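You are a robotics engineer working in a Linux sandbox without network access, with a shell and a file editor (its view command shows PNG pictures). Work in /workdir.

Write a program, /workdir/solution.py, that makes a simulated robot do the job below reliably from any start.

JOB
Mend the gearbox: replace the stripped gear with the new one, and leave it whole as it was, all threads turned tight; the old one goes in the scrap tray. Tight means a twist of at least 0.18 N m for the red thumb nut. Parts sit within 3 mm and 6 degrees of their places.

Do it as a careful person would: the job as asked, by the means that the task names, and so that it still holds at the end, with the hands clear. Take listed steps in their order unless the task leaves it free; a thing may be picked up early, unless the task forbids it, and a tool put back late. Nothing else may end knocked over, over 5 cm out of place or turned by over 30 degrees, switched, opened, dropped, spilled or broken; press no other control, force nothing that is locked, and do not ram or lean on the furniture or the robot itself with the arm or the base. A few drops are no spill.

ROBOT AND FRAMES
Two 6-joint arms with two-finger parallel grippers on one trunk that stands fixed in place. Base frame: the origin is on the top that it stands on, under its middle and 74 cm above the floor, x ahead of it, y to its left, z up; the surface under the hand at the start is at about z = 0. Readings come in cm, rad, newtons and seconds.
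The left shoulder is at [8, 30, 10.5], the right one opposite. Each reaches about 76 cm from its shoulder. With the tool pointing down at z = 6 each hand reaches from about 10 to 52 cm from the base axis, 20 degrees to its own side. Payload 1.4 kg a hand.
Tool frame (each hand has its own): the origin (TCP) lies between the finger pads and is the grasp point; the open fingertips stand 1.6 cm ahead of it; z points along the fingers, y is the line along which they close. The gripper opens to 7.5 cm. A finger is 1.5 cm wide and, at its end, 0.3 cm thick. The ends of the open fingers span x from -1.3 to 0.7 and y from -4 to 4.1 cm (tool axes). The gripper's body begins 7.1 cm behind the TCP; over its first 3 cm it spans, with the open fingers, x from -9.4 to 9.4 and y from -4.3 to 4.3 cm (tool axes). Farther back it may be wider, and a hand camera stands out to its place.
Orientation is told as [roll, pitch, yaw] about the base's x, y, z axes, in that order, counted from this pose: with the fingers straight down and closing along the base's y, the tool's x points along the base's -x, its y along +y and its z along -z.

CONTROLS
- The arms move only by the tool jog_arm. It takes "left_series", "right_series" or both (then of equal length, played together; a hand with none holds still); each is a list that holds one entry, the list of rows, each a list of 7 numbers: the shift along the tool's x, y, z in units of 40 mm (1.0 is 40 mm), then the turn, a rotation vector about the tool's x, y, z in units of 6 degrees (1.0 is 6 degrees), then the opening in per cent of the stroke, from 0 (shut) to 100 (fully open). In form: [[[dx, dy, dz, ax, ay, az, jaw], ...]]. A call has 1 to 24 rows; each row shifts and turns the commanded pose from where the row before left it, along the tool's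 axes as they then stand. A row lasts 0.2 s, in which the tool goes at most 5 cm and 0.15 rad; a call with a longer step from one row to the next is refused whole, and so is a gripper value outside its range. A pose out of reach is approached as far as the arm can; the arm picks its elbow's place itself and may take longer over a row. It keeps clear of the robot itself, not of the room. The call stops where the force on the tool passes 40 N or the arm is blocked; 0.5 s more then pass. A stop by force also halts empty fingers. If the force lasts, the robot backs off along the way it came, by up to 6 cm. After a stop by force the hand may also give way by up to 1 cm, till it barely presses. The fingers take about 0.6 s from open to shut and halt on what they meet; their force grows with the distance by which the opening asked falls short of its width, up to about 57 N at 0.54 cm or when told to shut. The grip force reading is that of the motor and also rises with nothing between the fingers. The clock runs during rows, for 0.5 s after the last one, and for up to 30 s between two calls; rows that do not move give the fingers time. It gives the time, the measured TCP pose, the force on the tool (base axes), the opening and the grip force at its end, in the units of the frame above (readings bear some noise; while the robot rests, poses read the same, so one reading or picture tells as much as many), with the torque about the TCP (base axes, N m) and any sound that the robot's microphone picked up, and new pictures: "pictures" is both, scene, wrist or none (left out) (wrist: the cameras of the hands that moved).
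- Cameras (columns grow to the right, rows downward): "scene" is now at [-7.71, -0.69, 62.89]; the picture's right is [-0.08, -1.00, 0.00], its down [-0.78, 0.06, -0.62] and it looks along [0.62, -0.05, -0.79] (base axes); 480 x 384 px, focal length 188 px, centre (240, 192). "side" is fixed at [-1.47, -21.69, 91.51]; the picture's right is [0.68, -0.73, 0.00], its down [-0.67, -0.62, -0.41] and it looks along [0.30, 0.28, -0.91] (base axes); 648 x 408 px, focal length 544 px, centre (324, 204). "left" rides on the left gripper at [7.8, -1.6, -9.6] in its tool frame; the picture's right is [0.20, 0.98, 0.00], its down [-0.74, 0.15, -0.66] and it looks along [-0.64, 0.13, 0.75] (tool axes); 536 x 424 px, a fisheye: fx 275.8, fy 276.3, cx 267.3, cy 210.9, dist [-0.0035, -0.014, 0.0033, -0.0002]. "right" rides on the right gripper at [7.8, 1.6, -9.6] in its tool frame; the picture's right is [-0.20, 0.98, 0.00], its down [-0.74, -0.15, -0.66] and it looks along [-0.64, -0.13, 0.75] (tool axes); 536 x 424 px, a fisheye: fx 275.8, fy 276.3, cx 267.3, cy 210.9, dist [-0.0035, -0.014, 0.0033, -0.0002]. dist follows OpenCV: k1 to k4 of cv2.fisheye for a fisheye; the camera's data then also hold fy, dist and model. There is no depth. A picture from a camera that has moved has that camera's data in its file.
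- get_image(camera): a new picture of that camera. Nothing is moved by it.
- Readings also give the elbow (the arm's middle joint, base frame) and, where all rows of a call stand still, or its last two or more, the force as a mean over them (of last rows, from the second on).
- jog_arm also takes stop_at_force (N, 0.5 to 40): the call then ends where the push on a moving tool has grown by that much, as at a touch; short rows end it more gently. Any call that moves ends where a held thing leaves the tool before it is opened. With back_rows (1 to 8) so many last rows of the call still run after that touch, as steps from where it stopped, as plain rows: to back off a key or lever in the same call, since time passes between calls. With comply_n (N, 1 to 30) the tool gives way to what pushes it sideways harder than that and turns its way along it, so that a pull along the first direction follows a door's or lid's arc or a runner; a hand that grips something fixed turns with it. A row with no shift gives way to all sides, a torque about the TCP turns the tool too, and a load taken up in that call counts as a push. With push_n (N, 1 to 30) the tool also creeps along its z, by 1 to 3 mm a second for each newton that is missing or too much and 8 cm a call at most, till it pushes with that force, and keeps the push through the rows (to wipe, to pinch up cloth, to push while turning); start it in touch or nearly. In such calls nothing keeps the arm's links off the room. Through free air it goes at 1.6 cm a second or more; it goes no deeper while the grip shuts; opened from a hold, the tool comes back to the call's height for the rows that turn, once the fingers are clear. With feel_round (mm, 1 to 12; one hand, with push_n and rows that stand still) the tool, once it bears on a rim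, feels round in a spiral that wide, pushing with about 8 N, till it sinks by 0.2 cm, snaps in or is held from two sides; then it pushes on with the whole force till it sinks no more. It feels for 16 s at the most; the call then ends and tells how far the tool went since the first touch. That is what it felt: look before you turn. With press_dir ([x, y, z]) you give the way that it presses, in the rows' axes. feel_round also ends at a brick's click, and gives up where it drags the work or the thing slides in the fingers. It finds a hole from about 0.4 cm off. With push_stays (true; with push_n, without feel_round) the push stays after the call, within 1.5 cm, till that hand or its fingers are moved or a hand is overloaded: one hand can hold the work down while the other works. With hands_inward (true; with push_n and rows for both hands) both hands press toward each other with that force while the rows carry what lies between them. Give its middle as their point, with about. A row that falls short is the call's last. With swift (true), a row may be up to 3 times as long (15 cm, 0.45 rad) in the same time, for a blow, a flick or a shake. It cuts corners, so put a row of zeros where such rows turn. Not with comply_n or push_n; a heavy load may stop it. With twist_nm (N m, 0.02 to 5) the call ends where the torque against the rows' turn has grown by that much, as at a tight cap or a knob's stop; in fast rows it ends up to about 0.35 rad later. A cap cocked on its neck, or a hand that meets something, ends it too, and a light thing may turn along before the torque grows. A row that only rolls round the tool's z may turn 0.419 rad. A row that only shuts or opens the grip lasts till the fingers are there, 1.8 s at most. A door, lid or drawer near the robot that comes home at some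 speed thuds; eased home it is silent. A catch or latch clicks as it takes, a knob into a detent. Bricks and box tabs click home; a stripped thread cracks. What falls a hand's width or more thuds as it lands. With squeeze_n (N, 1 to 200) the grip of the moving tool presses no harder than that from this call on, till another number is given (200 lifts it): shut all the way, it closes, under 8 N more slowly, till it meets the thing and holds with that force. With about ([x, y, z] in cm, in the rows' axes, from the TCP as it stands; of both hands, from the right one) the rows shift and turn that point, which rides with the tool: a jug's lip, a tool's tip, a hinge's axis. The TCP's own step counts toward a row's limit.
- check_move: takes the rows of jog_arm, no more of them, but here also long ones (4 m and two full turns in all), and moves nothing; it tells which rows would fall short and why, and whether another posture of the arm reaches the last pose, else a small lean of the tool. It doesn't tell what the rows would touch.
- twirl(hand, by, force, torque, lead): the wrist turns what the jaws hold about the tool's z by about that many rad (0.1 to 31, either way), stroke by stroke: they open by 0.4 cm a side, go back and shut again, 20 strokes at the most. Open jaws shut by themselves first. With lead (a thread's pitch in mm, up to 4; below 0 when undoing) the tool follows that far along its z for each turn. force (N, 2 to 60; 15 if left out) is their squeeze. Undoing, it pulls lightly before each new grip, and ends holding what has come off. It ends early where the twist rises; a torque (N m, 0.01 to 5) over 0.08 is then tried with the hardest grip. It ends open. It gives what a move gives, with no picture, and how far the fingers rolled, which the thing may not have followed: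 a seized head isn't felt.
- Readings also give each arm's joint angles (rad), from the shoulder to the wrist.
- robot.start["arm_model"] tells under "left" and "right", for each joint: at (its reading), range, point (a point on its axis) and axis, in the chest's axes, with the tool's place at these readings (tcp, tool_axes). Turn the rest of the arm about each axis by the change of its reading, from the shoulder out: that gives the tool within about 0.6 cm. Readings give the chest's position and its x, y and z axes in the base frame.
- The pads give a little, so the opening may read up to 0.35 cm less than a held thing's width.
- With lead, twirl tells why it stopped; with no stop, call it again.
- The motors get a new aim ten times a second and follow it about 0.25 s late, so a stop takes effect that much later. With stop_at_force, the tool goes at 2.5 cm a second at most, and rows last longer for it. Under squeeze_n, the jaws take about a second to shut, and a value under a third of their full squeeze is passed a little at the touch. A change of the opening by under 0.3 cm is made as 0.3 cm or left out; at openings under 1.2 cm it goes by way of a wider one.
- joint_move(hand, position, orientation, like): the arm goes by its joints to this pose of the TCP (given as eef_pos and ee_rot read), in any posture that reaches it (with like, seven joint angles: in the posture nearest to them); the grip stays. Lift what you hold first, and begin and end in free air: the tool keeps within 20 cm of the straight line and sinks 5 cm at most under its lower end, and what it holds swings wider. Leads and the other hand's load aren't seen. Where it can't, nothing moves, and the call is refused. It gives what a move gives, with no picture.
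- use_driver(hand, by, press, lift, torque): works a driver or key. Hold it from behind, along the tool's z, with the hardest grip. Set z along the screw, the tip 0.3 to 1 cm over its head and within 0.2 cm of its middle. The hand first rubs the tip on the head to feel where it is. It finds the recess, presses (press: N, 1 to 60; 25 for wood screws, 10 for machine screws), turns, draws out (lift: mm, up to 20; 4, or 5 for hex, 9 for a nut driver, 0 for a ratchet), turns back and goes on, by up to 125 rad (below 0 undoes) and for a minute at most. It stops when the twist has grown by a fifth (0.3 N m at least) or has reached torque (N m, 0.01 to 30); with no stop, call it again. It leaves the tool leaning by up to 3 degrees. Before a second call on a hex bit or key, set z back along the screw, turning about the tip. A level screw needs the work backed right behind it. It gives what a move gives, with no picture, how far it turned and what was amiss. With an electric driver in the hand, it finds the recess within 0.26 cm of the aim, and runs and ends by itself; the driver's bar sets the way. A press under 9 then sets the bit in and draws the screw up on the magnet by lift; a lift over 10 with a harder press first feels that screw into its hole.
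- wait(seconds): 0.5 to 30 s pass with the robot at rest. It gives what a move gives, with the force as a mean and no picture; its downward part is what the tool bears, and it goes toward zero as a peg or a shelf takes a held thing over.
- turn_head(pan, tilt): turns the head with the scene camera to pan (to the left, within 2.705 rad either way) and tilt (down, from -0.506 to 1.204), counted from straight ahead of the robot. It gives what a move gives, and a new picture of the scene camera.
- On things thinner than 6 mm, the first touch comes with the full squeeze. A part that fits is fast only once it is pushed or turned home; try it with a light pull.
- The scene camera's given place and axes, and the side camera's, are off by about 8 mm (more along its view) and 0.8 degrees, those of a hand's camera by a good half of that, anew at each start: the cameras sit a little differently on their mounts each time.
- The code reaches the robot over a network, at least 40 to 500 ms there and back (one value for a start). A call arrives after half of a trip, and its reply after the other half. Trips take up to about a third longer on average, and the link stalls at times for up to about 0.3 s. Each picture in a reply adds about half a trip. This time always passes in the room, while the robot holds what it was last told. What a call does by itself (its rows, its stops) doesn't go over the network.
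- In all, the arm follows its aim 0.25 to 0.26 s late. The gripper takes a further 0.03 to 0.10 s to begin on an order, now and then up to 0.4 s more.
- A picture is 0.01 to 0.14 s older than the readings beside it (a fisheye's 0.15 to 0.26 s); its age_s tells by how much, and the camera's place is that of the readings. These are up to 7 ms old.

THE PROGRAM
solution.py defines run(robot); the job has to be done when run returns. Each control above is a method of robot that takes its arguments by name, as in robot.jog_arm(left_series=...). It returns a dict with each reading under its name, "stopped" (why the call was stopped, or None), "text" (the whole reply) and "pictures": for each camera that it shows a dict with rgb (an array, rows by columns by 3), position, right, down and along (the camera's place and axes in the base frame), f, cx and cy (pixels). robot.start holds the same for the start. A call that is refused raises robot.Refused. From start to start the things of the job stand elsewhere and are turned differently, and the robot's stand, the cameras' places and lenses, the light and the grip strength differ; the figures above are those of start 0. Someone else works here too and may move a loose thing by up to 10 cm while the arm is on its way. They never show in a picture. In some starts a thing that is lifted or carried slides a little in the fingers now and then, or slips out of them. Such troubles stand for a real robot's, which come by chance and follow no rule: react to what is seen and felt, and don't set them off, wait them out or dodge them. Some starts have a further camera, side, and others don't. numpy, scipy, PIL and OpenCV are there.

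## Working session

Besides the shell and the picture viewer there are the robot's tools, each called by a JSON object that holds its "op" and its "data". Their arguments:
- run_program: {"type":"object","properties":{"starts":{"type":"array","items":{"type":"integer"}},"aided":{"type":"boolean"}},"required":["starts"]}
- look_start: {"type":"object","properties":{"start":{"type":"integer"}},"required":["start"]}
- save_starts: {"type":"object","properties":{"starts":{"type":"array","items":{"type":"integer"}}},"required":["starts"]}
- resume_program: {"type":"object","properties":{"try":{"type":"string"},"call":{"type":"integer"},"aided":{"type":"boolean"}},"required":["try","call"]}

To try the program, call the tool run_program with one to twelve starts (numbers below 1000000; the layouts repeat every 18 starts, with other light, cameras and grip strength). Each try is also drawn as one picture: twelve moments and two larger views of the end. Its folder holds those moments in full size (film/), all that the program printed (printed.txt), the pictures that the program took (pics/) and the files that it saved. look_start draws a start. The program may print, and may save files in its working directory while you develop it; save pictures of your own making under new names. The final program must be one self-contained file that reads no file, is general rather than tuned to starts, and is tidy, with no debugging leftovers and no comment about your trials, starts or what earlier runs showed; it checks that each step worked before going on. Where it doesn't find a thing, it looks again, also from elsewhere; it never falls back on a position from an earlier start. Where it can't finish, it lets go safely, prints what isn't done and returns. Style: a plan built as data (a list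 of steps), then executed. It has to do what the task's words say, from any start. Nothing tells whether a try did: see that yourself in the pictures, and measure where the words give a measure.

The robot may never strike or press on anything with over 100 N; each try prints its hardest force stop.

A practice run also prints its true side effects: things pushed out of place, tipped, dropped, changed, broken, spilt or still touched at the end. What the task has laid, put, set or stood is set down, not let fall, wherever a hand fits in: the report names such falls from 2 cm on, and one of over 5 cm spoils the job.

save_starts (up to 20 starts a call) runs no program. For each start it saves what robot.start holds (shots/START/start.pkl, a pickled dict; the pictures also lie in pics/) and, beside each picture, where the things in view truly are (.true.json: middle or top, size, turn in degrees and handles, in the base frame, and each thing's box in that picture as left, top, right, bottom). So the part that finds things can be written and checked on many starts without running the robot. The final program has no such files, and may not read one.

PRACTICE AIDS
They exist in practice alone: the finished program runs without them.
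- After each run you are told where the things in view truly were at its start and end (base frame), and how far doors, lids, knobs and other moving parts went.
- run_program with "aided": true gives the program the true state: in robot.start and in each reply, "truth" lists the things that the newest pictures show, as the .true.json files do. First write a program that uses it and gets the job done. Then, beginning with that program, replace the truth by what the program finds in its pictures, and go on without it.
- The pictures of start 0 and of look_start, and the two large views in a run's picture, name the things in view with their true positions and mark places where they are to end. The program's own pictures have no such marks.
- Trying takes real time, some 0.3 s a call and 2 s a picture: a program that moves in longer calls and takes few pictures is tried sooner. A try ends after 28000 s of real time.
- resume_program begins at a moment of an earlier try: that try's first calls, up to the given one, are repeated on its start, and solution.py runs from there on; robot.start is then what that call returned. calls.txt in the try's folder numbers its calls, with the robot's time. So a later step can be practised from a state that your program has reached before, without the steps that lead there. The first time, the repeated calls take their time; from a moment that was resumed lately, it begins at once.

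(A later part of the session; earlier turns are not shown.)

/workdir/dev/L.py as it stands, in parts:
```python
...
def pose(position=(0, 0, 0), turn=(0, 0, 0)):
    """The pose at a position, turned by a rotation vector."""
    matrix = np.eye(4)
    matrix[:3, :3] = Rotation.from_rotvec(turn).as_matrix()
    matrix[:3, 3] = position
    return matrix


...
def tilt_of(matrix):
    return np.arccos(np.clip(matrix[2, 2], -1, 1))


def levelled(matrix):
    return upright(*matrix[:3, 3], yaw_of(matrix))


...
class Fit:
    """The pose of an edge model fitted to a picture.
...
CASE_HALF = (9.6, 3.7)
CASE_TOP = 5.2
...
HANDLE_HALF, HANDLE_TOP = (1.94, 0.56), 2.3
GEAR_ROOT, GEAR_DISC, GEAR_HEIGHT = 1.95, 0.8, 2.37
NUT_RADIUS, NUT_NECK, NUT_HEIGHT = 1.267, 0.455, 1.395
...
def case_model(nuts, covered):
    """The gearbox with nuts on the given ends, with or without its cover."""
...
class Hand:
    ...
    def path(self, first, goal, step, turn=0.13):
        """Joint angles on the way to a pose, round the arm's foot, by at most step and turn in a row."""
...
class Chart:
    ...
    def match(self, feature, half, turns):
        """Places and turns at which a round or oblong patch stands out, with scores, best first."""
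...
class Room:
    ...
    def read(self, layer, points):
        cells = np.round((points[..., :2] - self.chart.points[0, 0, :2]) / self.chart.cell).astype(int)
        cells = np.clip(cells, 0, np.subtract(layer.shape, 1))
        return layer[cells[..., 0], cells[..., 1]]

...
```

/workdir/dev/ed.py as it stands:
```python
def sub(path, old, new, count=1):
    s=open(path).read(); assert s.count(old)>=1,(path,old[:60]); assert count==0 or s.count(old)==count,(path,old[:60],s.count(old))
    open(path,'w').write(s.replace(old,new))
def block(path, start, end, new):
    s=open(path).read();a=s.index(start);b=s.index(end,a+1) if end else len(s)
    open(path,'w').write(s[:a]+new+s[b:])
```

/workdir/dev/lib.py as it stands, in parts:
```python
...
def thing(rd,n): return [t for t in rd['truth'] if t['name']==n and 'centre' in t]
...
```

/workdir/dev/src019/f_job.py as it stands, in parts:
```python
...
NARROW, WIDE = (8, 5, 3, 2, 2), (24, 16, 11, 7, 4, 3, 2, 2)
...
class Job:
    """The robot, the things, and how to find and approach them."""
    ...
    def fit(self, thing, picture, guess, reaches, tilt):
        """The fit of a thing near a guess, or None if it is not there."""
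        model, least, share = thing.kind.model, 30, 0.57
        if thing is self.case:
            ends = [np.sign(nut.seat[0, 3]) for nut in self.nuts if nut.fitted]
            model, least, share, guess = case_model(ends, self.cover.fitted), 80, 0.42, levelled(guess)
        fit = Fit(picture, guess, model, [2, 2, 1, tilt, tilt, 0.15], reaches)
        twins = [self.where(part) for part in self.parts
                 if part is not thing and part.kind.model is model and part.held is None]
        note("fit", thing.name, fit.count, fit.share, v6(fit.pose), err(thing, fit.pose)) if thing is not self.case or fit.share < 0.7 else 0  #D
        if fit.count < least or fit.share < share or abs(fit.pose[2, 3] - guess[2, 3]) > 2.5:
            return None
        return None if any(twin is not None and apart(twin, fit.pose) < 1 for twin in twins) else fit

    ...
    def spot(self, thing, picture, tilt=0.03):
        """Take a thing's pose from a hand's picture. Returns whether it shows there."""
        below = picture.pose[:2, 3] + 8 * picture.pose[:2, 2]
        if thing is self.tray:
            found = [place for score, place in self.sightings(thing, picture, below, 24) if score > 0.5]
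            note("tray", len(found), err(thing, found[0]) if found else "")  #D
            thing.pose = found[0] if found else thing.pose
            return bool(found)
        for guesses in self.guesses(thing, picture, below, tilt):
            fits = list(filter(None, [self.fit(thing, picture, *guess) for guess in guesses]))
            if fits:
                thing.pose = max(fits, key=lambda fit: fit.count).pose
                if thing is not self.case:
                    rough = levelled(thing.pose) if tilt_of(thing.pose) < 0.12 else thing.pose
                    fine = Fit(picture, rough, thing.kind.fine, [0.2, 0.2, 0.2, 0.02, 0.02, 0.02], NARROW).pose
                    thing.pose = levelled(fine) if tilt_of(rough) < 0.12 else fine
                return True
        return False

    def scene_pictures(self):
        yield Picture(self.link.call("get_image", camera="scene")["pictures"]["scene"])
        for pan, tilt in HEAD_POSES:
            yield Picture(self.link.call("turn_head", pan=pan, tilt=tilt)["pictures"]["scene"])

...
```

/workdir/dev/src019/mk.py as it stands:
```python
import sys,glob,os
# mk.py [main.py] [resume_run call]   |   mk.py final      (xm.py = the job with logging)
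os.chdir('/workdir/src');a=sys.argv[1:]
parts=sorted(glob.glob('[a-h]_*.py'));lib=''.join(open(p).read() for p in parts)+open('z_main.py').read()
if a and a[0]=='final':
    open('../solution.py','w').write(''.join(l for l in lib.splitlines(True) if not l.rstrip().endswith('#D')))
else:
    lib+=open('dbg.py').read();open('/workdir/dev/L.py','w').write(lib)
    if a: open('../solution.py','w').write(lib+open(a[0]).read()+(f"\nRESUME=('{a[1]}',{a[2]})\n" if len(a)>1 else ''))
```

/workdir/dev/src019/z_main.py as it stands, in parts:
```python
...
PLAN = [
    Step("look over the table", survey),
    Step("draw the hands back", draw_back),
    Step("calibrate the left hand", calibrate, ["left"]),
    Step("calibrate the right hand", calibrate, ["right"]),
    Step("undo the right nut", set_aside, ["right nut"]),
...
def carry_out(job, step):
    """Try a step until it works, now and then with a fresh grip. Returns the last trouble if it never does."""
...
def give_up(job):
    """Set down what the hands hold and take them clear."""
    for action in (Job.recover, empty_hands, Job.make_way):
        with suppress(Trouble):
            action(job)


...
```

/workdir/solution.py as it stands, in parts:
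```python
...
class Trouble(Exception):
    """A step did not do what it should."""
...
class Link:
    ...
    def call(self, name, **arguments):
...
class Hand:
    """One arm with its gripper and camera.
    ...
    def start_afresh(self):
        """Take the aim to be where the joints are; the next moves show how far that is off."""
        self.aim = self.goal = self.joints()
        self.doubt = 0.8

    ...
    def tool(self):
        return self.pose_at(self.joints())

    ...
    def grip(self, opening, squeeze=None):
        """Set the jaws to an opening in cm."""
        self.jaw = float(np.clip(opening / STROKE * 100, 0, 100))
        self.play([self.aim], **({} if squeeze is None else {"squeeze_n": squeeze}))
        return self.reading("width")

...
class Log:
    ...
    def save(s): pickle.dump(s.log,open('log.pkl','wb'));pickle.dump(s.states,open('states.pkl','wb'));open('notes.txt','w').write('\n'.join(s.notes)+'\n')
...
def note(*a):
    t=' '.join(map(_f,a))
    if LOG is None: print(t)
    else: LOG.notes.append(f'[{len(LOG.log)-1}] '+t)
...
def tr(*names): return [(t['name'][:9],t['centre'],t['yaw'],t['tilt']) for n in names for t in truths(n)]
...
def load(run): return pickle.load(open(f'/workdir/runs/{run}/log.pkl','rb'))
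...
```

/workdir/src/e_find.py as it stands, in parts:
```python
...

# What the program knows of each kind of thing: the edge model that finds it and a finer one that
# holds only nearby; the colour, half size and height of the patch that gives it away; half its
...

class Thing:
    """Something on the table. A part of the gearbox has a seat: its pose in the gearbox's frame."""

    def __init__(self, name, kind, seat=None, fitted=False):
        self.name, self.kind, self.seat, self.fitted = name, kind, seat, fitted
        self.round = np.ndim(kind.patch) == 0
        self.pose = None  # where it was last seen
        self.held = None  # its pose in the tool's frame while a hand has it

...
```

```bash
cd /workdir && cat src/dbg.py src/xm.py src/xd.py src/xr.py dev/ed.py dev/t20.py dev/t13.py dev/t18.py dev/t21.py; ls; ls tries 2>/dev/null | tail -30
```

```text
RESUME=None
class Log:
    def __init__(s,robot):
        s.old=[]
        if RESUME: s.old=pickle.load(open(f'/workdir/runs/{RESUME[0]}/log.pkl','rb'))[:RESUME[1]+1]
        s.start=s.old[0][2] if s.old else robot.start
        s.r=robot;s.log=[('start',{},s.start)];s.Refused=robot.Refused;s.notes=[];s.states={};s.truth=s.start.get('truth') or []
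        global LOG;LOG=s
    def __getattr__(s,n):
        f=getattr(s.r,n)
        def g(**k):
            if len(s.log)<len(s.old):
                m,k0,o=s.old[len(s.log)];assert m==n,('replay differs',len(s.log),m,n)
                for key in k0:
                    if key.endswith('series'): assert np.shape(k0[key])==np.shape(k[key]) and np.allclose(k0[key],k[key],atol=0.02),('replay rows differ',len(s.log))
            else: o=f(**k)
            s.log.append((n,k,o))
            if o.get('pictures') and o.get('truth') is not None: s.truth=o['truth']
            for l in o.get('text','').split('\n'):
                if any(w in l for w in ('sound','heard','microphone')): note('SOUND',l)
            return o
        return g
    def save(s): pickle.dump(s.log,open('log.pkl','wb'));pickle.dump(s.states,open('states.pkl','wb'));open('notes.txt','w').write('\n'.join(s.notes)+'\n')
LOG=None
def _f(a):
    if isinstance(a,(float,np.floating)): return f'{a:.2f}'
    if isinstance(a,(np.ndarray,list,tuple)): return '['+' '.join(_f(x) for x in a)+']'
    return str(a)
def note(*a):
    t=' '.join(map(_f,a))
    if LOG is None: print(t)
    else: LOG.notes.append(f'[{len(LOG.log)-1}] '+t)
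def truths(n): return [t for t in LOG.truth if n in t['name'] and 'centre' in t]
def tr(*names): return [(t['name'][:9],t['centre'],t['yaw'],t['tilt']) for n in names for t in truths(n)]
def v6(T):
    v=to_vector(T);return np.r_[v[:3],np.degrees(v[3:])]
def sheet(ims,cols,path='/workdir/dev/v.png'):
    h=max(i.shape[0] for i in ims);w=max(i.shape[1] for i in ims);rows=(len(ims)+cols-1)//cols;S=np.zeros((h*rows,w*cols,3),np.uint8)
    for k,i in enumerate(ims): S[k//cols*h:k//cols*h+i.shape[0],k%cols*w:k%cols*w+i.shape[1]]=i
    cv2.imwrite(path,S[...,::-1])
def drawfit(pic,f,z=3,box=None):
    edges,pixels,weight,miss,inv=f.dbg;P=pic.pixels(apply(f.pose,edges[:,:3]))
    if box is None: lo=np.maximum(P[inv].min(0)-12,0).astype(int);hi=(P[inv].max(0)+12).astype(int)
    else: lo,hi=np.array(box[:2]),np.array(box[2:])
    im=cv2.resize(pic.rgb[lo[1]:hi[1],lo[0]:hi[0]],None,fx=z,fy=z,interpolation=cv2.INTER_CUBIC)
    for p,w,r,v in zip(P-lo,weight,miss,inv):
        if v: cv2.circle(im,tuple(int(round(x*16)) for x in (p+.5)*z-.5),16,(0,255,0) if w>0 and abs(r)<0.8 else (0,255,255),-1,cv2.LINE_AA,4)
    return im
def keep(hand,picture):
    if LOG: LOG.log[-1][2]['dbg']=dict(side=hand.side,pose=picture.pose,mount=hand.mount,width=picture.width,tool=hand.tool(),free=np.packbits(picture.free))
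def load(run): return pickle.load(open(f'/workdir/runs/{run}/log.pkl','rb'))
def getpic(L,i):
    o=L[i][2];d=o['dbg'];p=Picture(o['pictures'][d['side']]);p.pose=d['pose'];p.width=d['width'];p.tool=d['tool'];p.truth=o.get('truth');p.free=np.unpackbits(d['free'])[:p.free.size].reshape(p.free.shape);return p
TNAME={'gearbox':'gearbox case','scrap tray':'scrap tray','cover':'gearbox cover','right nut':'thumb nut','left nut':'thumb nut','stripped gear':'stripped gear','new gear':'new gear'}
def err(thing,P):
    if LOG is None: return ''
    ts=truths(TNAME[thing.name])
    if not ts: return ''
    t=min(ts,key=lambda t:length(P[:2,3]-t['centre'][:2]))
    return 'e'+_f(np.r_[P[:2,3]-t['centre'][:2],P[2,3]-t['foot_top_z'][0]])+(f" y{np.degrees(wrap(yaw_of(P)-np.radians(t['yaw']),np.pi)):.0f}" if not thing.round else '')+(f" tilt{t['tilt']}" if t['tilt'] else '')
def lags(hand,path,lead):
    if LOG is None or len(path)<4: return
    LOG.log[-1][2]['lag']=dict(side=hand.side,way=np.where(np.abs(lead)>=LAG*.99,np.sign(lead),0),lag=hand.aim-hand.joints(),load=hand.load and hand.load.name,jaw=hand.jaw,q=hand.goal)
def stash(job,step):
    if LOG is None: return
    idx=len(LOG.log)-1
    st=dict(step=step.words,hands={s:dict({k:v for k,v in vars(h).items() if k not in('link','chain','load')},load=h.load and h.load.name,shift=h.chain.shift.copy()) for s,h in job.hands.items()},
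        things={t.name:dict(pose=t.pose,held=t.held,seat=t.seat,fitted=t.fitted) for t in [job.case,job.tray,*job.parts]},working=[h.side for h in job.working],
        room=job.room and dict(flat=job.room.flat,open=job.room.open,wood=job.room.wood,points=job.room.chart.points,cell=job.room.chart.cell,landmark=job.room.landmark))
    LOG.states[idx]=pickle.dumps(st)
def restore(job,run,call):
    st=pickle.loads(pickle.load(open(f'/workdir/runs/{run}/states.pkl','rb'))[call])
    for t in [job.case,job.tray,*job.parts]: vars(t).update(st['things'][t.name])
    for s,h in job.hands.items(): vars(h).update(st['hands'][s]);h.load=h.load and job.named(h.load);h.chain.relocate(vars(h).get('shift',0*h.chain.shift))
    job.working=[job.hands[s] for s in st['working']];r=st['room']
    if r:
        job.room=Room.__new__(Room);job.room.chart=Chart.__new__(Chart);vars(job.room).update(flat=r['flat'],open=r['open'],wood=r['wood'],landmark=r.get('landmark'));vars(job.room.chart).update(points=r['points'],cell=r['cell'])
    return st['step']
run0=run
def run(robot):
    r=Log(robot)
    try: run0(r)
    finally: r.save()
# harness: let carried parts fall once per step, at a random point of the carry
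import random
travel0=Hand.travel;DONE=set();RNG=random.Random()
def travel(self,goal):
    step=[n for n in LOG.notes if '==' in n][-1].split('==')[1]
    if self.load is not None and step not in DONE:
        route=self.route(goal)
        if len(route)>6:
            DONE.add(step)
            if RNG.random()<P_DROP:
                k=RNG.randrange(1,len(route)-2);self.follow(route[:k]);name=self.load.name;at=(self.tool()@self.load.held)[:3,3]
                self.grip(self.load.kind.width+.6);self.grip(0);self.link.call('wait',seconds=1.0)
                T=[t for t in LOG.log[-1][2].get('truth') or [] if TNAME[name] in t['name'] and 'centre' in t]
                note('DROP',name,at,[(t['centre'],t['tilt']) for t in T]);self.start_afresh();raise Trouble('dropped by the harness')
    return travel0(self,goal)
Hand.travel=travel;P_DROP=.75
run0=run
def run(robot):
    r=Log(robot);RNG.seed(int(r.start['pictures']['scene']['rgb'].sum()))
    try: run0(r)
    finally: r.save()
# resume from the stashed state at the start of a step (call index as in notes '=='); independent of code changes
def resume(robot,last=None):
    r=Log(robot);r.log=list(r.old);r.old=[]
    job=Job(r);job.link.readings=[o for _,_,o in r.log if 'left_eef_pos' in o][-1];words=restore(job,*RESUME)
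    try:
        for step in PLAN[[s.words for s in PLAN].index(words):]:
            t=carry_out(job,step)
            if t: print('Stopped',t);give_up(job);break
            if last and last in step.words: break
    finally: r.save()
def run(robot): resume(robot)
def sub(path, old, new, count=1):
    s=open(path).read(); assert s.count(old)>=1,(path,old[:60]); assert count==0 or s.count(old)==count,(path,old[:60],s.count(old))
    open(path,'w').write(s.replace(old,new))
def block(path, start, end, new):
    s=open(path).read();a=s.index(start);b=s.index(end,a+1) if end else len(s)
    open(path,'w').write(s[:a]+new+s[b:])
# summary of settle quality, pecks, twists over a run
import sys,glob,re,numpy as np
np.set_printoptions(precision=2,suppress=True,linewidth=200)
S=[];F=[]
for d in sorted(glob.glob(f'/workdir/runs/{sys.argv[1]}_start*'),key=lambda d:int(d.split('start')[-1])):
    N=open(d+'/notes.txt').read().split('\n');num=lambda l:[float(x) for x in re.findall(r'-?\d*\.?\d+',l[l.index(']')+1:])]
    pk=[];step=''
    for l in N:
        if '==' in l: step=l
        if ' settle ' in l: S.append(num(l))
        if ' peck ' in l:
            if num(l)[0]==0: pk.append(0)
            pk[-1]+=1
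        if ' turn ' in l: F.append(num(l)[1])
    tw=[f'{num(l)[0]:.2f}>{np.mean(num(l)):.2f}' for l in N if 'twists' in l and len(num(l))==3 and np.mean(num(l))>.32]
    print(d.split('/')[-1],'calls',N[-2].split(']')[0][1:],'pecks',pk,'tw',tw,'h',[l.split()[-1] for l in N if 'tight at' in l],'off',[l.split()[-1] for l in N if 'off at' in l],'|','; '.join(l.split('TROUBLE')[0]+l.split('TROUBLE')[1][5:60] for l in N if 'TROUBLE' in l),*[l for l in N if 'SOUND' in l][:3])
S=np.array(S)
for tol in (.05,.07,.12):
    s=S[S[:,0]==tol];e=np.hypot(s[:,3],s[:,4]);print('settle',tol,len(s),'tries',s[:,1].mean().round(1),'exhausted',(s[:,1]==s[:,2]).mean().round(2),'err',np.percentile(e,[50,90,100]))
F=np.array(F);print('free twist',np.percentile(F,[1,16,50,84,95]))
# drops and slides from truth
from L import *
import sys,glob
for d in sorted(glob.glob(f'/workdir/runs/{sys.argv[1]}_start*')):
    L=load(d.split('/')[-1]);out=[]
    for i,(n,k,o) in enumerate(L):
        if o.get('stopped') and 'left the tool' in o['stopped']:
            side=[s for s in k if 'series' in s][0][:-7];w=L[i-1][2].get(side+'_width') or L[i-2][2].get(side+'_width');name='nut' if w>2.2 else 'cover' if w<1.35 else ' gear'
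            def near(j,p):
                ts=[t for t in L[j][2].get('truth') or [] if name in t['name'] and 'centre' in t and t['name'].split()[0] not in('small','large') and (name!=' gear' or t['name'].endswith('gear'))]
                return min(ts,key=lambda t:length(np.subtract(t['centre'][:2],p[:2]))) if ts else None
            p=o[side+'_eef_pos'];p0=(L[i-1][2] if side+'_eef_pos' in L[i-1][2] else L[i-2][2])[side+'_eef_pos']
            t=near(min(i+3,len(L)-1),p);c=[t for t in o['truth'] if 'case' in t['name']]
            print(d.split('start')[-1],i,name,re.search(r'row \d+',o['stopped']).group(),'of',len(k[side+'_series'][0]),'from',np.round(p0,0),'at',np.round(p,0),'->',t and (t['centre'],t['yaw'],t['tilt']),'case',c and (c[0]['centre'][:2],c[0]['yaw']))
# things that jump between two calls while not held
from L import *
import sys,glob
for d in sorted(glob.glob(f'/workdir/runs/{sys.argv[1]}_start*')):
    Lg=load(d.split('/')[-1]);last={};N={int(l[1:l.index(']')]):l.split('==')[1].strip() for l in open(d+'/notes.txt') if '==' in l}
    for i,(n,k,o) in enumerate(Lg):
        T=[t for t in o.get('truth') or [] if 'centre' in t];names=[t['name'] for t in T]
        tcp=[np.array(o[s+'_eef_pos']) for s in ('left','right') if s+'_eef_pos' in o]
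        if not tcp: continue
        for t in T:
            key=t['name'] if 'nut' not in t['name'] else t['name']+str(names[:T.index(t)].count(t['name']))
            if 'nut' in t['name'] and sum('nut' in x for x in names)<2: continue
            c=np.array(t['centre']);far=min(length(c-p) for p in tcp)>4
            if key in last and far and last[key][1] and length(c-last[key][0])>1: print(d[-8:],i,N.get(max([j for j in N if j<=i],default=0)),key,last[key][0],c,t.get('yaw',0)-last[key][2])
            last[key]=c,far,t.get('yaw',0)
from L import *
import glob,sys
np.set_printoptions(precision=1,suppress=True)
for d in sorted(glob.glob('/workdir/runs/01[89]_start*')):
    N=open(d+'/notes.txt').read().split('\n');e=lambda l:np.array([float(x) for x in re.search(r'e\[([^\]]*)\]',l).group(1).split()[:2]])
    sv={k:e([l for l in N if 'survey '+k in l][-1]) for k in ('gearbox','scrap tray','new gear')}
    h={k:e([l for l in N if 'watch '+k in l][0]) for k in ('right nut','left nut')}
    print(d[-8:],*sv.values(),'| hand err at parking',*h.values(),'| mismatch R',h['right nut']-sv['new gear'],'L',h['left nut']-sv['scrap tray'])
job=Job.__new__(Job);S=pickle.load(open('/workdir/runs/019_start11/states.pkl','rb'));st=pickle.loads(S[sorted(S)[3]]);r=st['room']
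im=np.uint8(np.clip(np.stack([r['flat'],r['open'],r['flat']],-1)*40,0,255));i,j=np.round((np.array([18,-16])-r['points'][0,0,:2])/.5).astype(int);im[i,j]=255,0,0
Lg=load('019_start11');p=Picture(Lg[1][2]['pictures']['scene']);c=np.uint8(np.clip(Chart(p,0,WORK_CENTRE,WORK_HALF,.5).colours,0,255));c[i,j]=255,0,0
sheet([cv2.resize(x[::-1,::-1],None,fx=3,fy=3,interpolation=0) for x in (im,c)],2)
dev
pics
runs
shots
solution.py
src
start0
```

```bash
cd /workdir && cat > dev/t22.py <<'E'
import glob,re,numpy as np,collections,sys
R=collections.defaultdict(list)
for d in sorted(glob.glob('/workdir/runs/01[89]_start*')+glob.glob('/workdir/runs/02*_start*')):
    try: N=open(d+'/notes.txt').read().split('\n')
    except: continue
    for l in N:
        m=re.match(r'\[(\d+)\] fit ([a-z ]+) (\d+) ([\d.]+) \[([^\]]*)\] e\[([^\]]*)\](.*)',l)
        if m:
            e=np.array(m.group(6).split(),float);p=np.array(m.group(5).split(),float)
            good=np.hypot(*e[:2])<2.5 and abs(e[2])<(1 if 'tilt' not in m.group(7) else 4)
            R[m.group(2).replace('right ','').replace('left ','')].append((good,int(m.group(3)),float(m.group(4)),p[2],d[-11:],m.group(1),e,m.group(7)))
for k,v in R.items():
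    g=np.array([x[1:4] for x in v if x[0]]);b=np.array([x[1:4] for x in v if not x[0]]).reshape(-1,3)
    print(k,'good',len(g),'share',np.percentile(g[:,1],[0,5,10,25,50]).round(2),'count',np.percentile(g[:,0],[0,5,50]),'z',g[:,2].min())
    b=b[b[:,0]>=30]
    if len(b): print('   bad',len(b),'share',np.percentile(b[:,1],[50,90,99,100]).round(2))
    for x in v:
        if not x[0] and x[2]>.45 and x[1]>=30 and k!='gearbox': print('      B',x[1:])
    for x in v:
        if x[0] and .4<x[2]<.75 and k not in('gearbox','stripped gear'): print('      g',x[1:])
E
python3 dev/t22.py | cut -c1-170 | head -90
```

```text
gearbox good 194 share [0.05 0.08 0.1  0.19 0.51] count [ 32.   52.6 175.5] z -0.68
   bad 98 share [0.13 0.29 0.65 0.65]
nut good 362 share [0.   0.75 0.82 0.91 0.96] count [ 7. 78. 92.] z -0.87
   bad 8 share [0.42 0.55 0.67 0.68]
      B (69, 0.68, np.float64(7.99), '/020_start4', '151', array([-7.11, -9.03,  2.29]), '')
      B (50, 0.48, np.float64(4.71), '/020_start4', '151', array([-7.45, -4.65, -0.99]), '')
      B (49, 0.5, np.float64(4.53), '/020_start6', '435', array([-6.23, 12.06,  4.53]), ' tilt180')
      g (67, 0.68, np.float64(-0.86), '019_start11', '387', array([-0.7 , -0.42, -0.46]), ' tilt23')
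      g (66, 0.66, np.float64(-0.87), '019_start11', '387', array([-0.69, -0.42, -0.47]), ' tilt23')
      g (49, 0.43, np.float64(0.8), '019_start11', '390', array([-1.67, -0.01,  1.2 ]), ' tilt23')
      g (49, 0.43, np.float64(0.79), '019_start11', '390', array([-1.67, -0.01,  1.19]), ' tilt23')
      g (59, 0.43, np.float64(0.87), '019_start11', '390', array([-1.61,  0.01,  1.27]), ' tilt23')
      g (58, 0.45, np.float64(0.87), '019_start11', '390', array([-1.61,  0.03,  1.27]), ' tilt23')
      g (52, 0.43, np.float64(0.9), '019_start11', '390', array([-1.65, -0.33,  1.3 ]), ' tilt23')
      g (64, 0.7, np.float64(-0.15), '019_start11', '390', array([-0.53, -0.45,  0.25]), ' tilt23')
      g (79, 0.74, np.float64(5.57), '019_start13', '54', array([-0.46,  0.02, -0.13]), '')
      g (79, 0.74, np.float64(5.57), '019_start13', '54', array([-0.46,  0.02, -0.13]), '')
      g (68, 0.68, np.float64(-0.4), '/020_start6', '442', array([ 0.34, -0.38, -0.4 ]), ' tilt180')
      g (68, 0.68, np.float64(-0.4), '/020_start6', '442', array([ 0.34, -0.38, -0.4 ]), ' tilt180')
      g (72, 0.74, np.float64(-0.08), '/020_start6', '494', array([ 0.3 , -0.3 , -0.48]), ' tilt180')
      g (72, 0.74, np.float64(-0.08), '/020_start6', '494', array([ 0.3 , -0.3 , -0.48]), ' tilt180')
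stripped gear good 42 share [0.1  0.19 0.23 0.32 0.7 ] count [22.   31.05 83.5 ] z -0.9
   bad 21 share [0.23 0.5  0.59 0.6 ]
      B (76, 0.6, np.float64(-1.32), '/020_start4', '366', array([ 0.15,  0.81, -1.32]), '')
      B (72, 0.5, np.float64(-2.34), '/020_start4', '370', array([ 0.57,  0.8 , -2.34]), '')
      B (72, 0.5, np.float64(-2.35), '/020_start4', '370', array([ 0.57,  0.8 , -2.35]), '')
      B (70, 0.54, np.float64(-1.01), '/020_start4', '370', array([ 0.76,  1.04, -1.01]), '')
new gear good 182 share [0.08 0.15 0.32 0.52 0.83] count [15.   23.05 84.  ] z -0.5
   bad 99 share [0.35 0.46 0.51 0.71]
      B (70, 0.71, np.float64(4.68), '019_start12', '298', array([ 7.27, 19.24,  4.28]), '')
      B (48, 0.46, np.float64(1.82), '019_start14', '289', array([ 0.96, 16.63,  1.42]), '')
      B (30, 0.48, np.float64(2.38), '019_start14', '294', array([-5.34, 21.3 ,  1.98]), '')
      B (52, 0.47, np.float64(3.46), '/020_start1', '395', array([-15.11,   5.98,   2.96]), ' tilt180')
      B (42, 0.48, np.float64(3.64), '/020_start1', '395', array([-14.8 ,   5.1 ,   3.14]), ' tilt180')
      B (50, 0.46, np.float64(3.54), '/020_start1', '403', array([-16.36,  16.56,   3.04]), ' tilt180')
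      B (50, 0.51, np.float64(3.76), '/020_start1', '415', array([-16.11,  16.23,   3.26]), ' tilt180')
      B (46, 0.47, np.float64(3.61), '/020_start1', '415', array([-14.45,   6.05,   3.11]), ' tilt180')
      B (53, 0.48, np.float64(3.13), '/020_start1', '423', array([-15.26,   6.19,   2.63]), ' tilt180')
      B (51, 0.51, np.float64(2.12), '/020_start1', '431', array([-15.65,   7.49,   1.62]), ' tilt180')
      B (49, 0.5, np.float64(3.0), '/020_start1', '452', array([-15.58,   6.4 ,   2.5 ]), ' tilt180')
      g (73, 0.74, np.float64(1.51), '/020_start1', '388', array([-0.6 , -0.53,  1.01]), ' tilt180')
      g (51, 0.42, np.float64(1.84), '/020_start1', '395', array([-1.13, -0.24,  1.34]), ' tilt180')
      g (52, 0.45, np.float64(1.84), '/020_start1', '395', array([-1.13, -0.24,  1.34]), ' tilt180')
      g (56, 0.44, np.float64(0.57), '/020_start1', '395', array([-0.34,  0.58,  0.07]), ' tilt180')
      g (58, 0.47, np.float64(0.62), '/020_start1', '395', array([-0.37,  0.54,  0.12]), ' tilt180')
      g (54, 0.46, np.float64(1.81), '/020_start1', '395', array([-1.1 , -0.21,  1.31]), ' tilt180')
      g (52, 0.48, np.float64(0.46), '/020_start1', '395', array([-0.25,  0.65, -0.04]), ' tilt180')
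      g (60, 0.55, np.float64(1.9), '/020_start1', '403', array([-1.19, -0.28,  1.4 ]), ' tilt180')
      g (60, 0.55, np.float64(1.9), '/020_start1', '403', array([-1.19, -0.28,  1.4 ]), ' tilt180')
      g (59, 0.46, np.float64(0.21), '/020_start1', '403', array([-0.12,  0.79, -0.29]), ' tilt180')
      g (61, 0.57, np.float64(1.87), '/020_start1', '403', array([-1.18, -0.28,  1.37]), ' tilt180')
      g (60, 0.5, np.float64(0.19), '/020_start1', '403', array([-0.1 ,  0.8 , -0.31]), ' tilt180')
      g (56, 0.57, np.float64(1.85), '/020_start1', '415', array([-1.06, -0.44,  1.35]), ' tilt180')
      g (56, 0.57, np.float64(1.85), '/020_start1', '415', array([-1.06, -0.44,  1.35]), ' tilt180')
      g (46, 0.41, np.float64(0.41), '/020_start1', '415', array([-0.23,  0.5 , -0.09]), ' tilt180')
      g (55, 0.56, np.float64(1.85), '/020_start1', '415', array([-1.06, -0.45,  1.35]), ' tilt180')
      g (55, 0.5, np.float64(1.97), '/020_start1', '423', array([-1.08, -0.49,  1.47]), ' tilt180')
      g (55, 0.5, np.float64(1.97), '/020_start1', '423', array([-1.08, -0.49,  1.47]), ' tilt180')
      g (54, 0.52, np.float64(1.97), '/020_start1', '423', array([-1.08, -0.5 ,  1.47]), ' tilt180')
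      g (55, 0.5, np.float64(1.94), '/020_start1', '431', array([-1.04, -0.45,  1.44]), ' tilt180')
      g (56, 0.5, np.float64(1.94), '/020_start1', '431', array([-1.04, -0.45,  1.44]), ' tilt180')
      g (54, 0.52, np.float64(0.81), '/020_start1', '431', array([-0.45,  0.67,  0.31]), ' tilt180')
      g (55, 0.48, np.float64(1.93), '/020_start1', '431', array([-1.04, -0.46,  1.43]), ' tilt180')
      g (56, 0.5, np.float64(1.93), '/020_start1', '431', array([-1.04, -0.44,  1.43]), ' tilt180')
      g (47, 0.42, np.float64(0.53), '/020_start1', '431', array([-0.19,  0.62,  0.03]), ' tilt180')
      g (57, 0.63, np.float64(1.92), '/020_start1', '439', array([-1.06, -0.42,  1.42]), ' tilt180')
      g (57, 0.63, np.float64(1.92), '/020_start1', '439', array([-1.06, -0.42,  1.42]), ' tilt180')
      g (54, 0.52, np.float64(1.94), '/020_start1', '452', array([-1.17, -0.33,  1.44]), ' tilt180')
      g (54, 0.52, np.float64(1.94), '/020_start1', '452', array([-1.17, -0.33,  1.44]), ' tilt180')
      g (52, 0.54, np.float64(1.93), '/020_start1', '452', array([-1.16, -0.36,  1.43]), ' tilt180')
      g (48, 0.44, np.float64(0.4), '/020_start1', '452', array([-0.25,  0.65, -0.1 ]), ' tilt180')
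      g (73, 0.62, np.float64(-0.24), '/020_start4', '427', array([-0.12,  0.37, -0.64]), ' tilt8')
      g (68, 0.64, np.float64(1.07), '/020_start9', '377', array([0.15, 0.41, 0.87]), ' tilt11')
cover good 119 share [0.62 0.74 0.78 0.88 0.98] count [56.  72.9 87. ] z -0.28
   bad 15 share [0.58 0.63 0.72 0.74]
      B (64, 0.55, np.float64(3.07), '/020_start1', '285', array([-0.59,  0.45, -2.13]), ' y-1')
      B (31, 0.74, np.float64(0.64), '/020_start1', '285', array([13.04, 16.47, -4.56]), ' y-16')
      B (74, 0.63, np.float64(-0.97), '/020_start9', '438', array([-3.88,  0.04, -0.97]), ' y-0 tilt21')
      B (74, 0.63, np.float64(-3.02), '/020_start9', '441', array([-3.7 , -0.28, -3.02]), ' y0 tilt21')
      B (73, 0.61, np.float64(-3.0), '/020_start9', '441', array([-3.85, -0.59, -3.  ]), ' y0 tilt21')
      B (74, 0.63, np.float64(-3.23), '/020_start9', '447', array([-3.9 , -1.  , -3.23]), ' y0 tilt21')
      B (74, 0.63, np.float64(-3.28), '/020_start9', '447', array([-3.94, -1.11, -3.28]), ' y0 tilt21')
      B (73, 0.61, np.float64(-4.1), '/020_start9', '450', array([-4.  , -1.57, -4.1 ]), ' y-0 tilt21')
      B (72, 0.58, np.float64(-4.14), '/020_start9', '450', array([-4.15, -1.95, -4.14]), ' y-0 tilt21')
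      B (70, 0.53, np.float64(-3.53), '/020_start9', '456', array([-4.31, -2.26, -3.53]), ' y0 tilt21')
      B (69, 0.5, np.float64(-3.57), '/020_start9', '456', array([-4.31, -2.28, -3.57]), ' y0 tilt21')
      B (34, 0.52, np.float64(6.2), '/020_start9', '456', array([-0.03,  7.91,  6.2 ]), ' y-70 tilt21')
      g (68, 0.7, np.float64(-0.17), '019_start11', '348', array([-0.49,  0.07, -0.17]), ' y-0')
      g (68, 0.7, np.float64(-0.17), '019_start11', '348', array([-0.49,  0.08, -0.17]), ' y-0')
      g (69, 0.66, np.float64(5.19), '019_start11', '381', array([-0.45,  0.07, -0.01]), ' y0')
```

```bash
cd /workdir && cat > /tmp/e.py <<'E'
import sys;sys.path.insert(0,'/workdir/dev')
from ed import *
block('src/e_find.py','# What the program knows','class Thing:','''# What the program knows of each kind of thing: the edge model that finds it, a finer one that
# holds only nearby, and the shares of its edges that make a fit possible and sure; the colour, half
# size and height of the patch that gives it away; half its footprint and its height; and, for a
# part, how high above its lower face the TCP goes, and how wide it is there.
Kind = namedtuple("Kind", "model fine possible sure colour patch patch_z half top grip_z width")
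CASE = Kind(None, None, 0.42, 0.42, grey_or_red, (9.4, 3.5), CASE_TOP, (10.8, 5.6), 7.5, None, None)
TRAY = Kind(None, None, None, None, redness, (6.3, 5.3), 2.5, (6.5, 5.5), 3.2, None, None)
NUT = Kind(nut_model, nut_model, 0.57, 0.74, redness, 1.3, 1.0, (1.3, 1.3), NUT_HEIGHT, 2.1, 2.5)
COVER = Kind(handle_model, cover_model, 0.57, 0.78, redness, (2.1, 0.7), 1.5, CASE_HALF, HANDLE_TOP, 2.45, 1.15)
NEW_GEAR = Kind(gear_model, gear_model, 0.57, 0.74, whiteness, 2.0, 1.0, (2.4, 2.4), GEAR_HEIGHT, 2.7, 1.6)
OLD_GEAR = NEW_GEAR._replace(possible=0.48, sure=0.65, colour=yellowness)


''')
sub('src/f_job.py','''        model, least, share = thing.kind.model, 30, 0.57
''','''        model, least = thing.kind.model, 30
''')
sub('src/f_job.py','''model, least, share, guess = case_model(ends, self.cover.fitted), 80, 0.42, levelled(guess)''','''model, least, guess = case_model(ends, self.cover.fitted), 80, levelled(guess)''')
sub('src/f_job.py','''        if fit.count < least or fit.share < share or abs(fit.pose[2, 3] - guess[2, 3]) > 2.5:
            return None
''','''        if fit.count < least or fit.share < thing.kind.possible or abs(fit.pose[2, 3] - guess[2, 3]) > 2.5:
            return None
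        if thing is not self.case and fit.pose[2, 3] < -0.7:
            return None
''')
block('src/f_job.py','        for guesses in self.guesses(','    def scene_pictures','''        fits = []
        for guesses in self.guesses(thing, picture, below, tilt):
            fits += filter(None, [self.fit(thing, picture, *guess) for guess in guesses])
            if any(fit.share >= thing.kind.sure for fit in fits):
                break
        if not fits:
            return False
        thing.pose = max(fits, key=lambda fit: fit.count * fit.share ** 2).pose
        if thing is not self.case:
            rough = levelled(thing.pose) if tilt_of(thing.pose) < 0.12 else thing.pose
            fine = Fit(picture, rough, thing.kind.fine, [0.2, 0.2, 0.2, 0.02, 0.02, 0.02], NARROW).pose
            thing.pose = levelled(fine) if tilt_of(rough) < 0.12 else fine
        return True

''')
E
python3 /tmp/e.py && grep -h "seated\|fit new gear" runs/019_start{0,3,5}/notes.txt | cut -c1-120 | tail -24; grep -n "==\|DROP\|TROUB" runs/020_start9/notes.txt | cut -c1-150 | sed -n 14,40p
```

```text
[295] fit new gear 25 0.29 [36.88 -5.48 0.38 4.52 21.21 -89.08] e[10.78 20.52 -0.02]
[295] fit new gear 37 0.38 [44.58 -23.72 1.93 8.23 0.55 -89.65] e[18.48 2.28 1.53]
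[298] fit new gear 83 0.85 [25.93 -26.29 -0.03 -0.92 0.09 -90.04] e[-0.17 -0.29 -0.43]
[298] fit new gear 85 0.87 [25.93 -26.29 -0.03 -0.91 0.05 -89.98] e[-0.17 -0.29 -0.43]
[322] fit new gear 85 0.87 [20.23 1.24 2.70 -1.13 0.85 -89.69] e[0.03 -0.16 0.00]
[322] fit new gear 85 0.87 [20.23 1.24 2.70 -1.10 0.84 -89.69] e[0.03 -0.16 0.00]
[322] seated new gear [0.03 -0.04 -0.08 0.08 -0.05 -0.00]
[361] seated cover [0.05 -0.06 -0.03 -0.34 0.18 -0.14]
[287] fit new gear 47 0.31 [18.69 -24.03 0.55 -0.49 0.36 -89.98] e[-0.01 0.17 0.15]
[287] fit new gear 109 0.94 [18.68 -24.40 0.07 0.15 0.35 -89.97] e[-0.02 -0.20 -0.33]
[290] fit new gear 82 0.84 [18.69 -24.37 0.09 0.40 -0.11 -89.94] e[-0.01 -0.17 -0.31]
[290] fit new gear 82 0.84 [18.69 -24.38 0.09 0.38 -0.08 -89.98] e[-0.01 -0.18 -0.31]
[316] fit new gear 91 0.90 [25.18 -1.81 2.63 -0.65 0.41 -86.07] e[0.18 -0.11 -0.07]
[316] fit new gear 91 0.90 [25.18 -1.81 2.62 -0.63 0.43 -86.11] e[0.18 -0.11 -0.08]
[316] seated new gear [0.04 0.08 -0.15 0.10 -0.04 0.01]
[349] seated cover [0.06 0.15 -0.09 -0.09 0.10 -1.49]
[290] fit new gear 111 0.98 [25.76 -20.19 0.01 -0.70 -0.02 -89.99] e[-0.34 -0.19 -0.39]
[290] fit new gear 111 0.98 [25.76 -20.18 0.01 -0.72 0.00 -90.01] e[-0.34 -0.18 -0.39]
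[293] fit new gear 85 0.90 [25.72 -20.14 0.03 -1.34 0.10 -90.04] e[-0.38 -0.14 -0.37]
[293] fit new gear 84 0.88 [25.72 -20.14 0.03 -1.35 0.13 -90.01] e[-0.38 -0.14 -0.37]
[327] fit new gear 90 0.88 [30.80 1.44 2.57 -0.68 1.08 -114.93] e[-0.20 0.04 -0.13]
[327] fit new gear 89 0.88 [30.80 1.44 2.57 -0.70 1.12 -114.83] e[-0.20 0.04 -0.13]
[327] seated new gear [0.06 0.03 -0.13 0.09 -0.11 -0.04]
[372] seated cover [-0.03 0.00 -0.02 -0.29 0.11 -0.07]
102:[297] == find the stripped gear
106:[304] == put the stripped gear in the scrap tray
110:[322] DROP stripped gear [28.50 12.17 8.16] [[[26.60 13.10 1.60] 0]]
111:[322] TROUBLE dropped by the harness
112:[322] == put the stripped gear in the scrap tray
129:[353] == fit the new gear
138:[370] DROP new gear [27.08 -19.38 8.19] [[[26.30 -22.20 2.00] 11]]
139:[370] TROUBLE dropped by the harness
140:[370] == fit the new gear
167:[413] == fit the cover
175:[431] DROP cover [25.06 -4.01 8.26] [[[27.80 -4.50 2.40] 21]]
176:[431] TROUBLE dropped by the harness
177:[431] == fit the cover
184:[442] TROUBLE the right hand was stopped in row 9 (right hand): the force on the tool passed its limit at 41 N (the readings are from after the st
185:[442] == fit the cover
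192:[451] TROUBLE the right hand was stopped in row 3 (right hand): the force on the tool passed its limit at 42 N (the readings are from after the st
193:[451] == fit the cover
221:[496] == screw the right nut on tight
228:[504] TROUBLE the right nut is not where it was
229:[504] == screw the right nut on tight
237:[524] DROP right nut [25.41 -26.90 4.27] [[[16.70 15.00 0.70] 0] [[25.30 -27.00 1.10] 0]]
238:[524] TROUBLE dropped by the harness
239:[524] == screw the right nut on tight
340:[676] == screw the left nut on tight
348:[697] DROP left nut [17.19 15.41 7.79] [[[16.70 15.10 0.70] 0] [[16.00 -11.90 6.40] 0]]
349:[697] TROUBLE dropped by the harness
350:[697] == screw the left nut on tight
```

```bash
cd /workdir && sed -i 's/fit.pose\[2, 3\] < -0.7:/fit.pose[2, 3] < -0.95:/' src/f_job.py && cat > src/xc.py <<'E'
# harness: take the cover off and put it on several times, letting it fall once in each step
import random
follow0=Hand.follow;LEFT=[None];RNG=random.Random()
def follow(self,path,free=True):
    if self.load is not None and self.load.name=='cover' and LEFT[0] is not None:
        if LEFT[0]<=len(path):
            k=LEFT[0];LEFT[0]=None;follow0(self,path[:k],free);at=(self.tool()@self.load.held)[:3,3]
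            self.grip(self.load.kind.width+.6);self.grip(0);self.link.call('wait',seconds=1.0)
            note('DROP',at,tr('gearbox cover'),tr('gearbox case'));self.start_afresh();raise Trouble('dropped by the harness')
        LEFT[0]-=len(path)
    return follow0(self,path,free)
Hand.follow=follow
def run(robot):
    r=Log(robot);RNG.seed(int(r.start['pictures']['scene']['rgb'].sum()));job=Job(r)
    try:
        for step in PLAN[:6]:
            assert not carry_out(job,step)
        for step in [PLAN[6],PLAN[10]]*3:
            LEFT[0]=RNG.randrange(6,26)
            t=carry_out(job,step);note('END',t,tr('gearbox cover'),tr('gearbox case'))
            if t: print('Stopped',t);break
        give_up(job)
    finally: r.save()
E
sed -i 's/^            print(step.words, "-", trouble)  #D\n//' src/z_main.py && grep -v 'print(step.words, "-", trouble)' src/z_main.py > /tmp/z && cp /tmp/z src/z_main.py && python3 src/mk.py xc.py && python3 -c "import ast;ast.parse(open('solution.py').read())"
```

```text
(no output)
```

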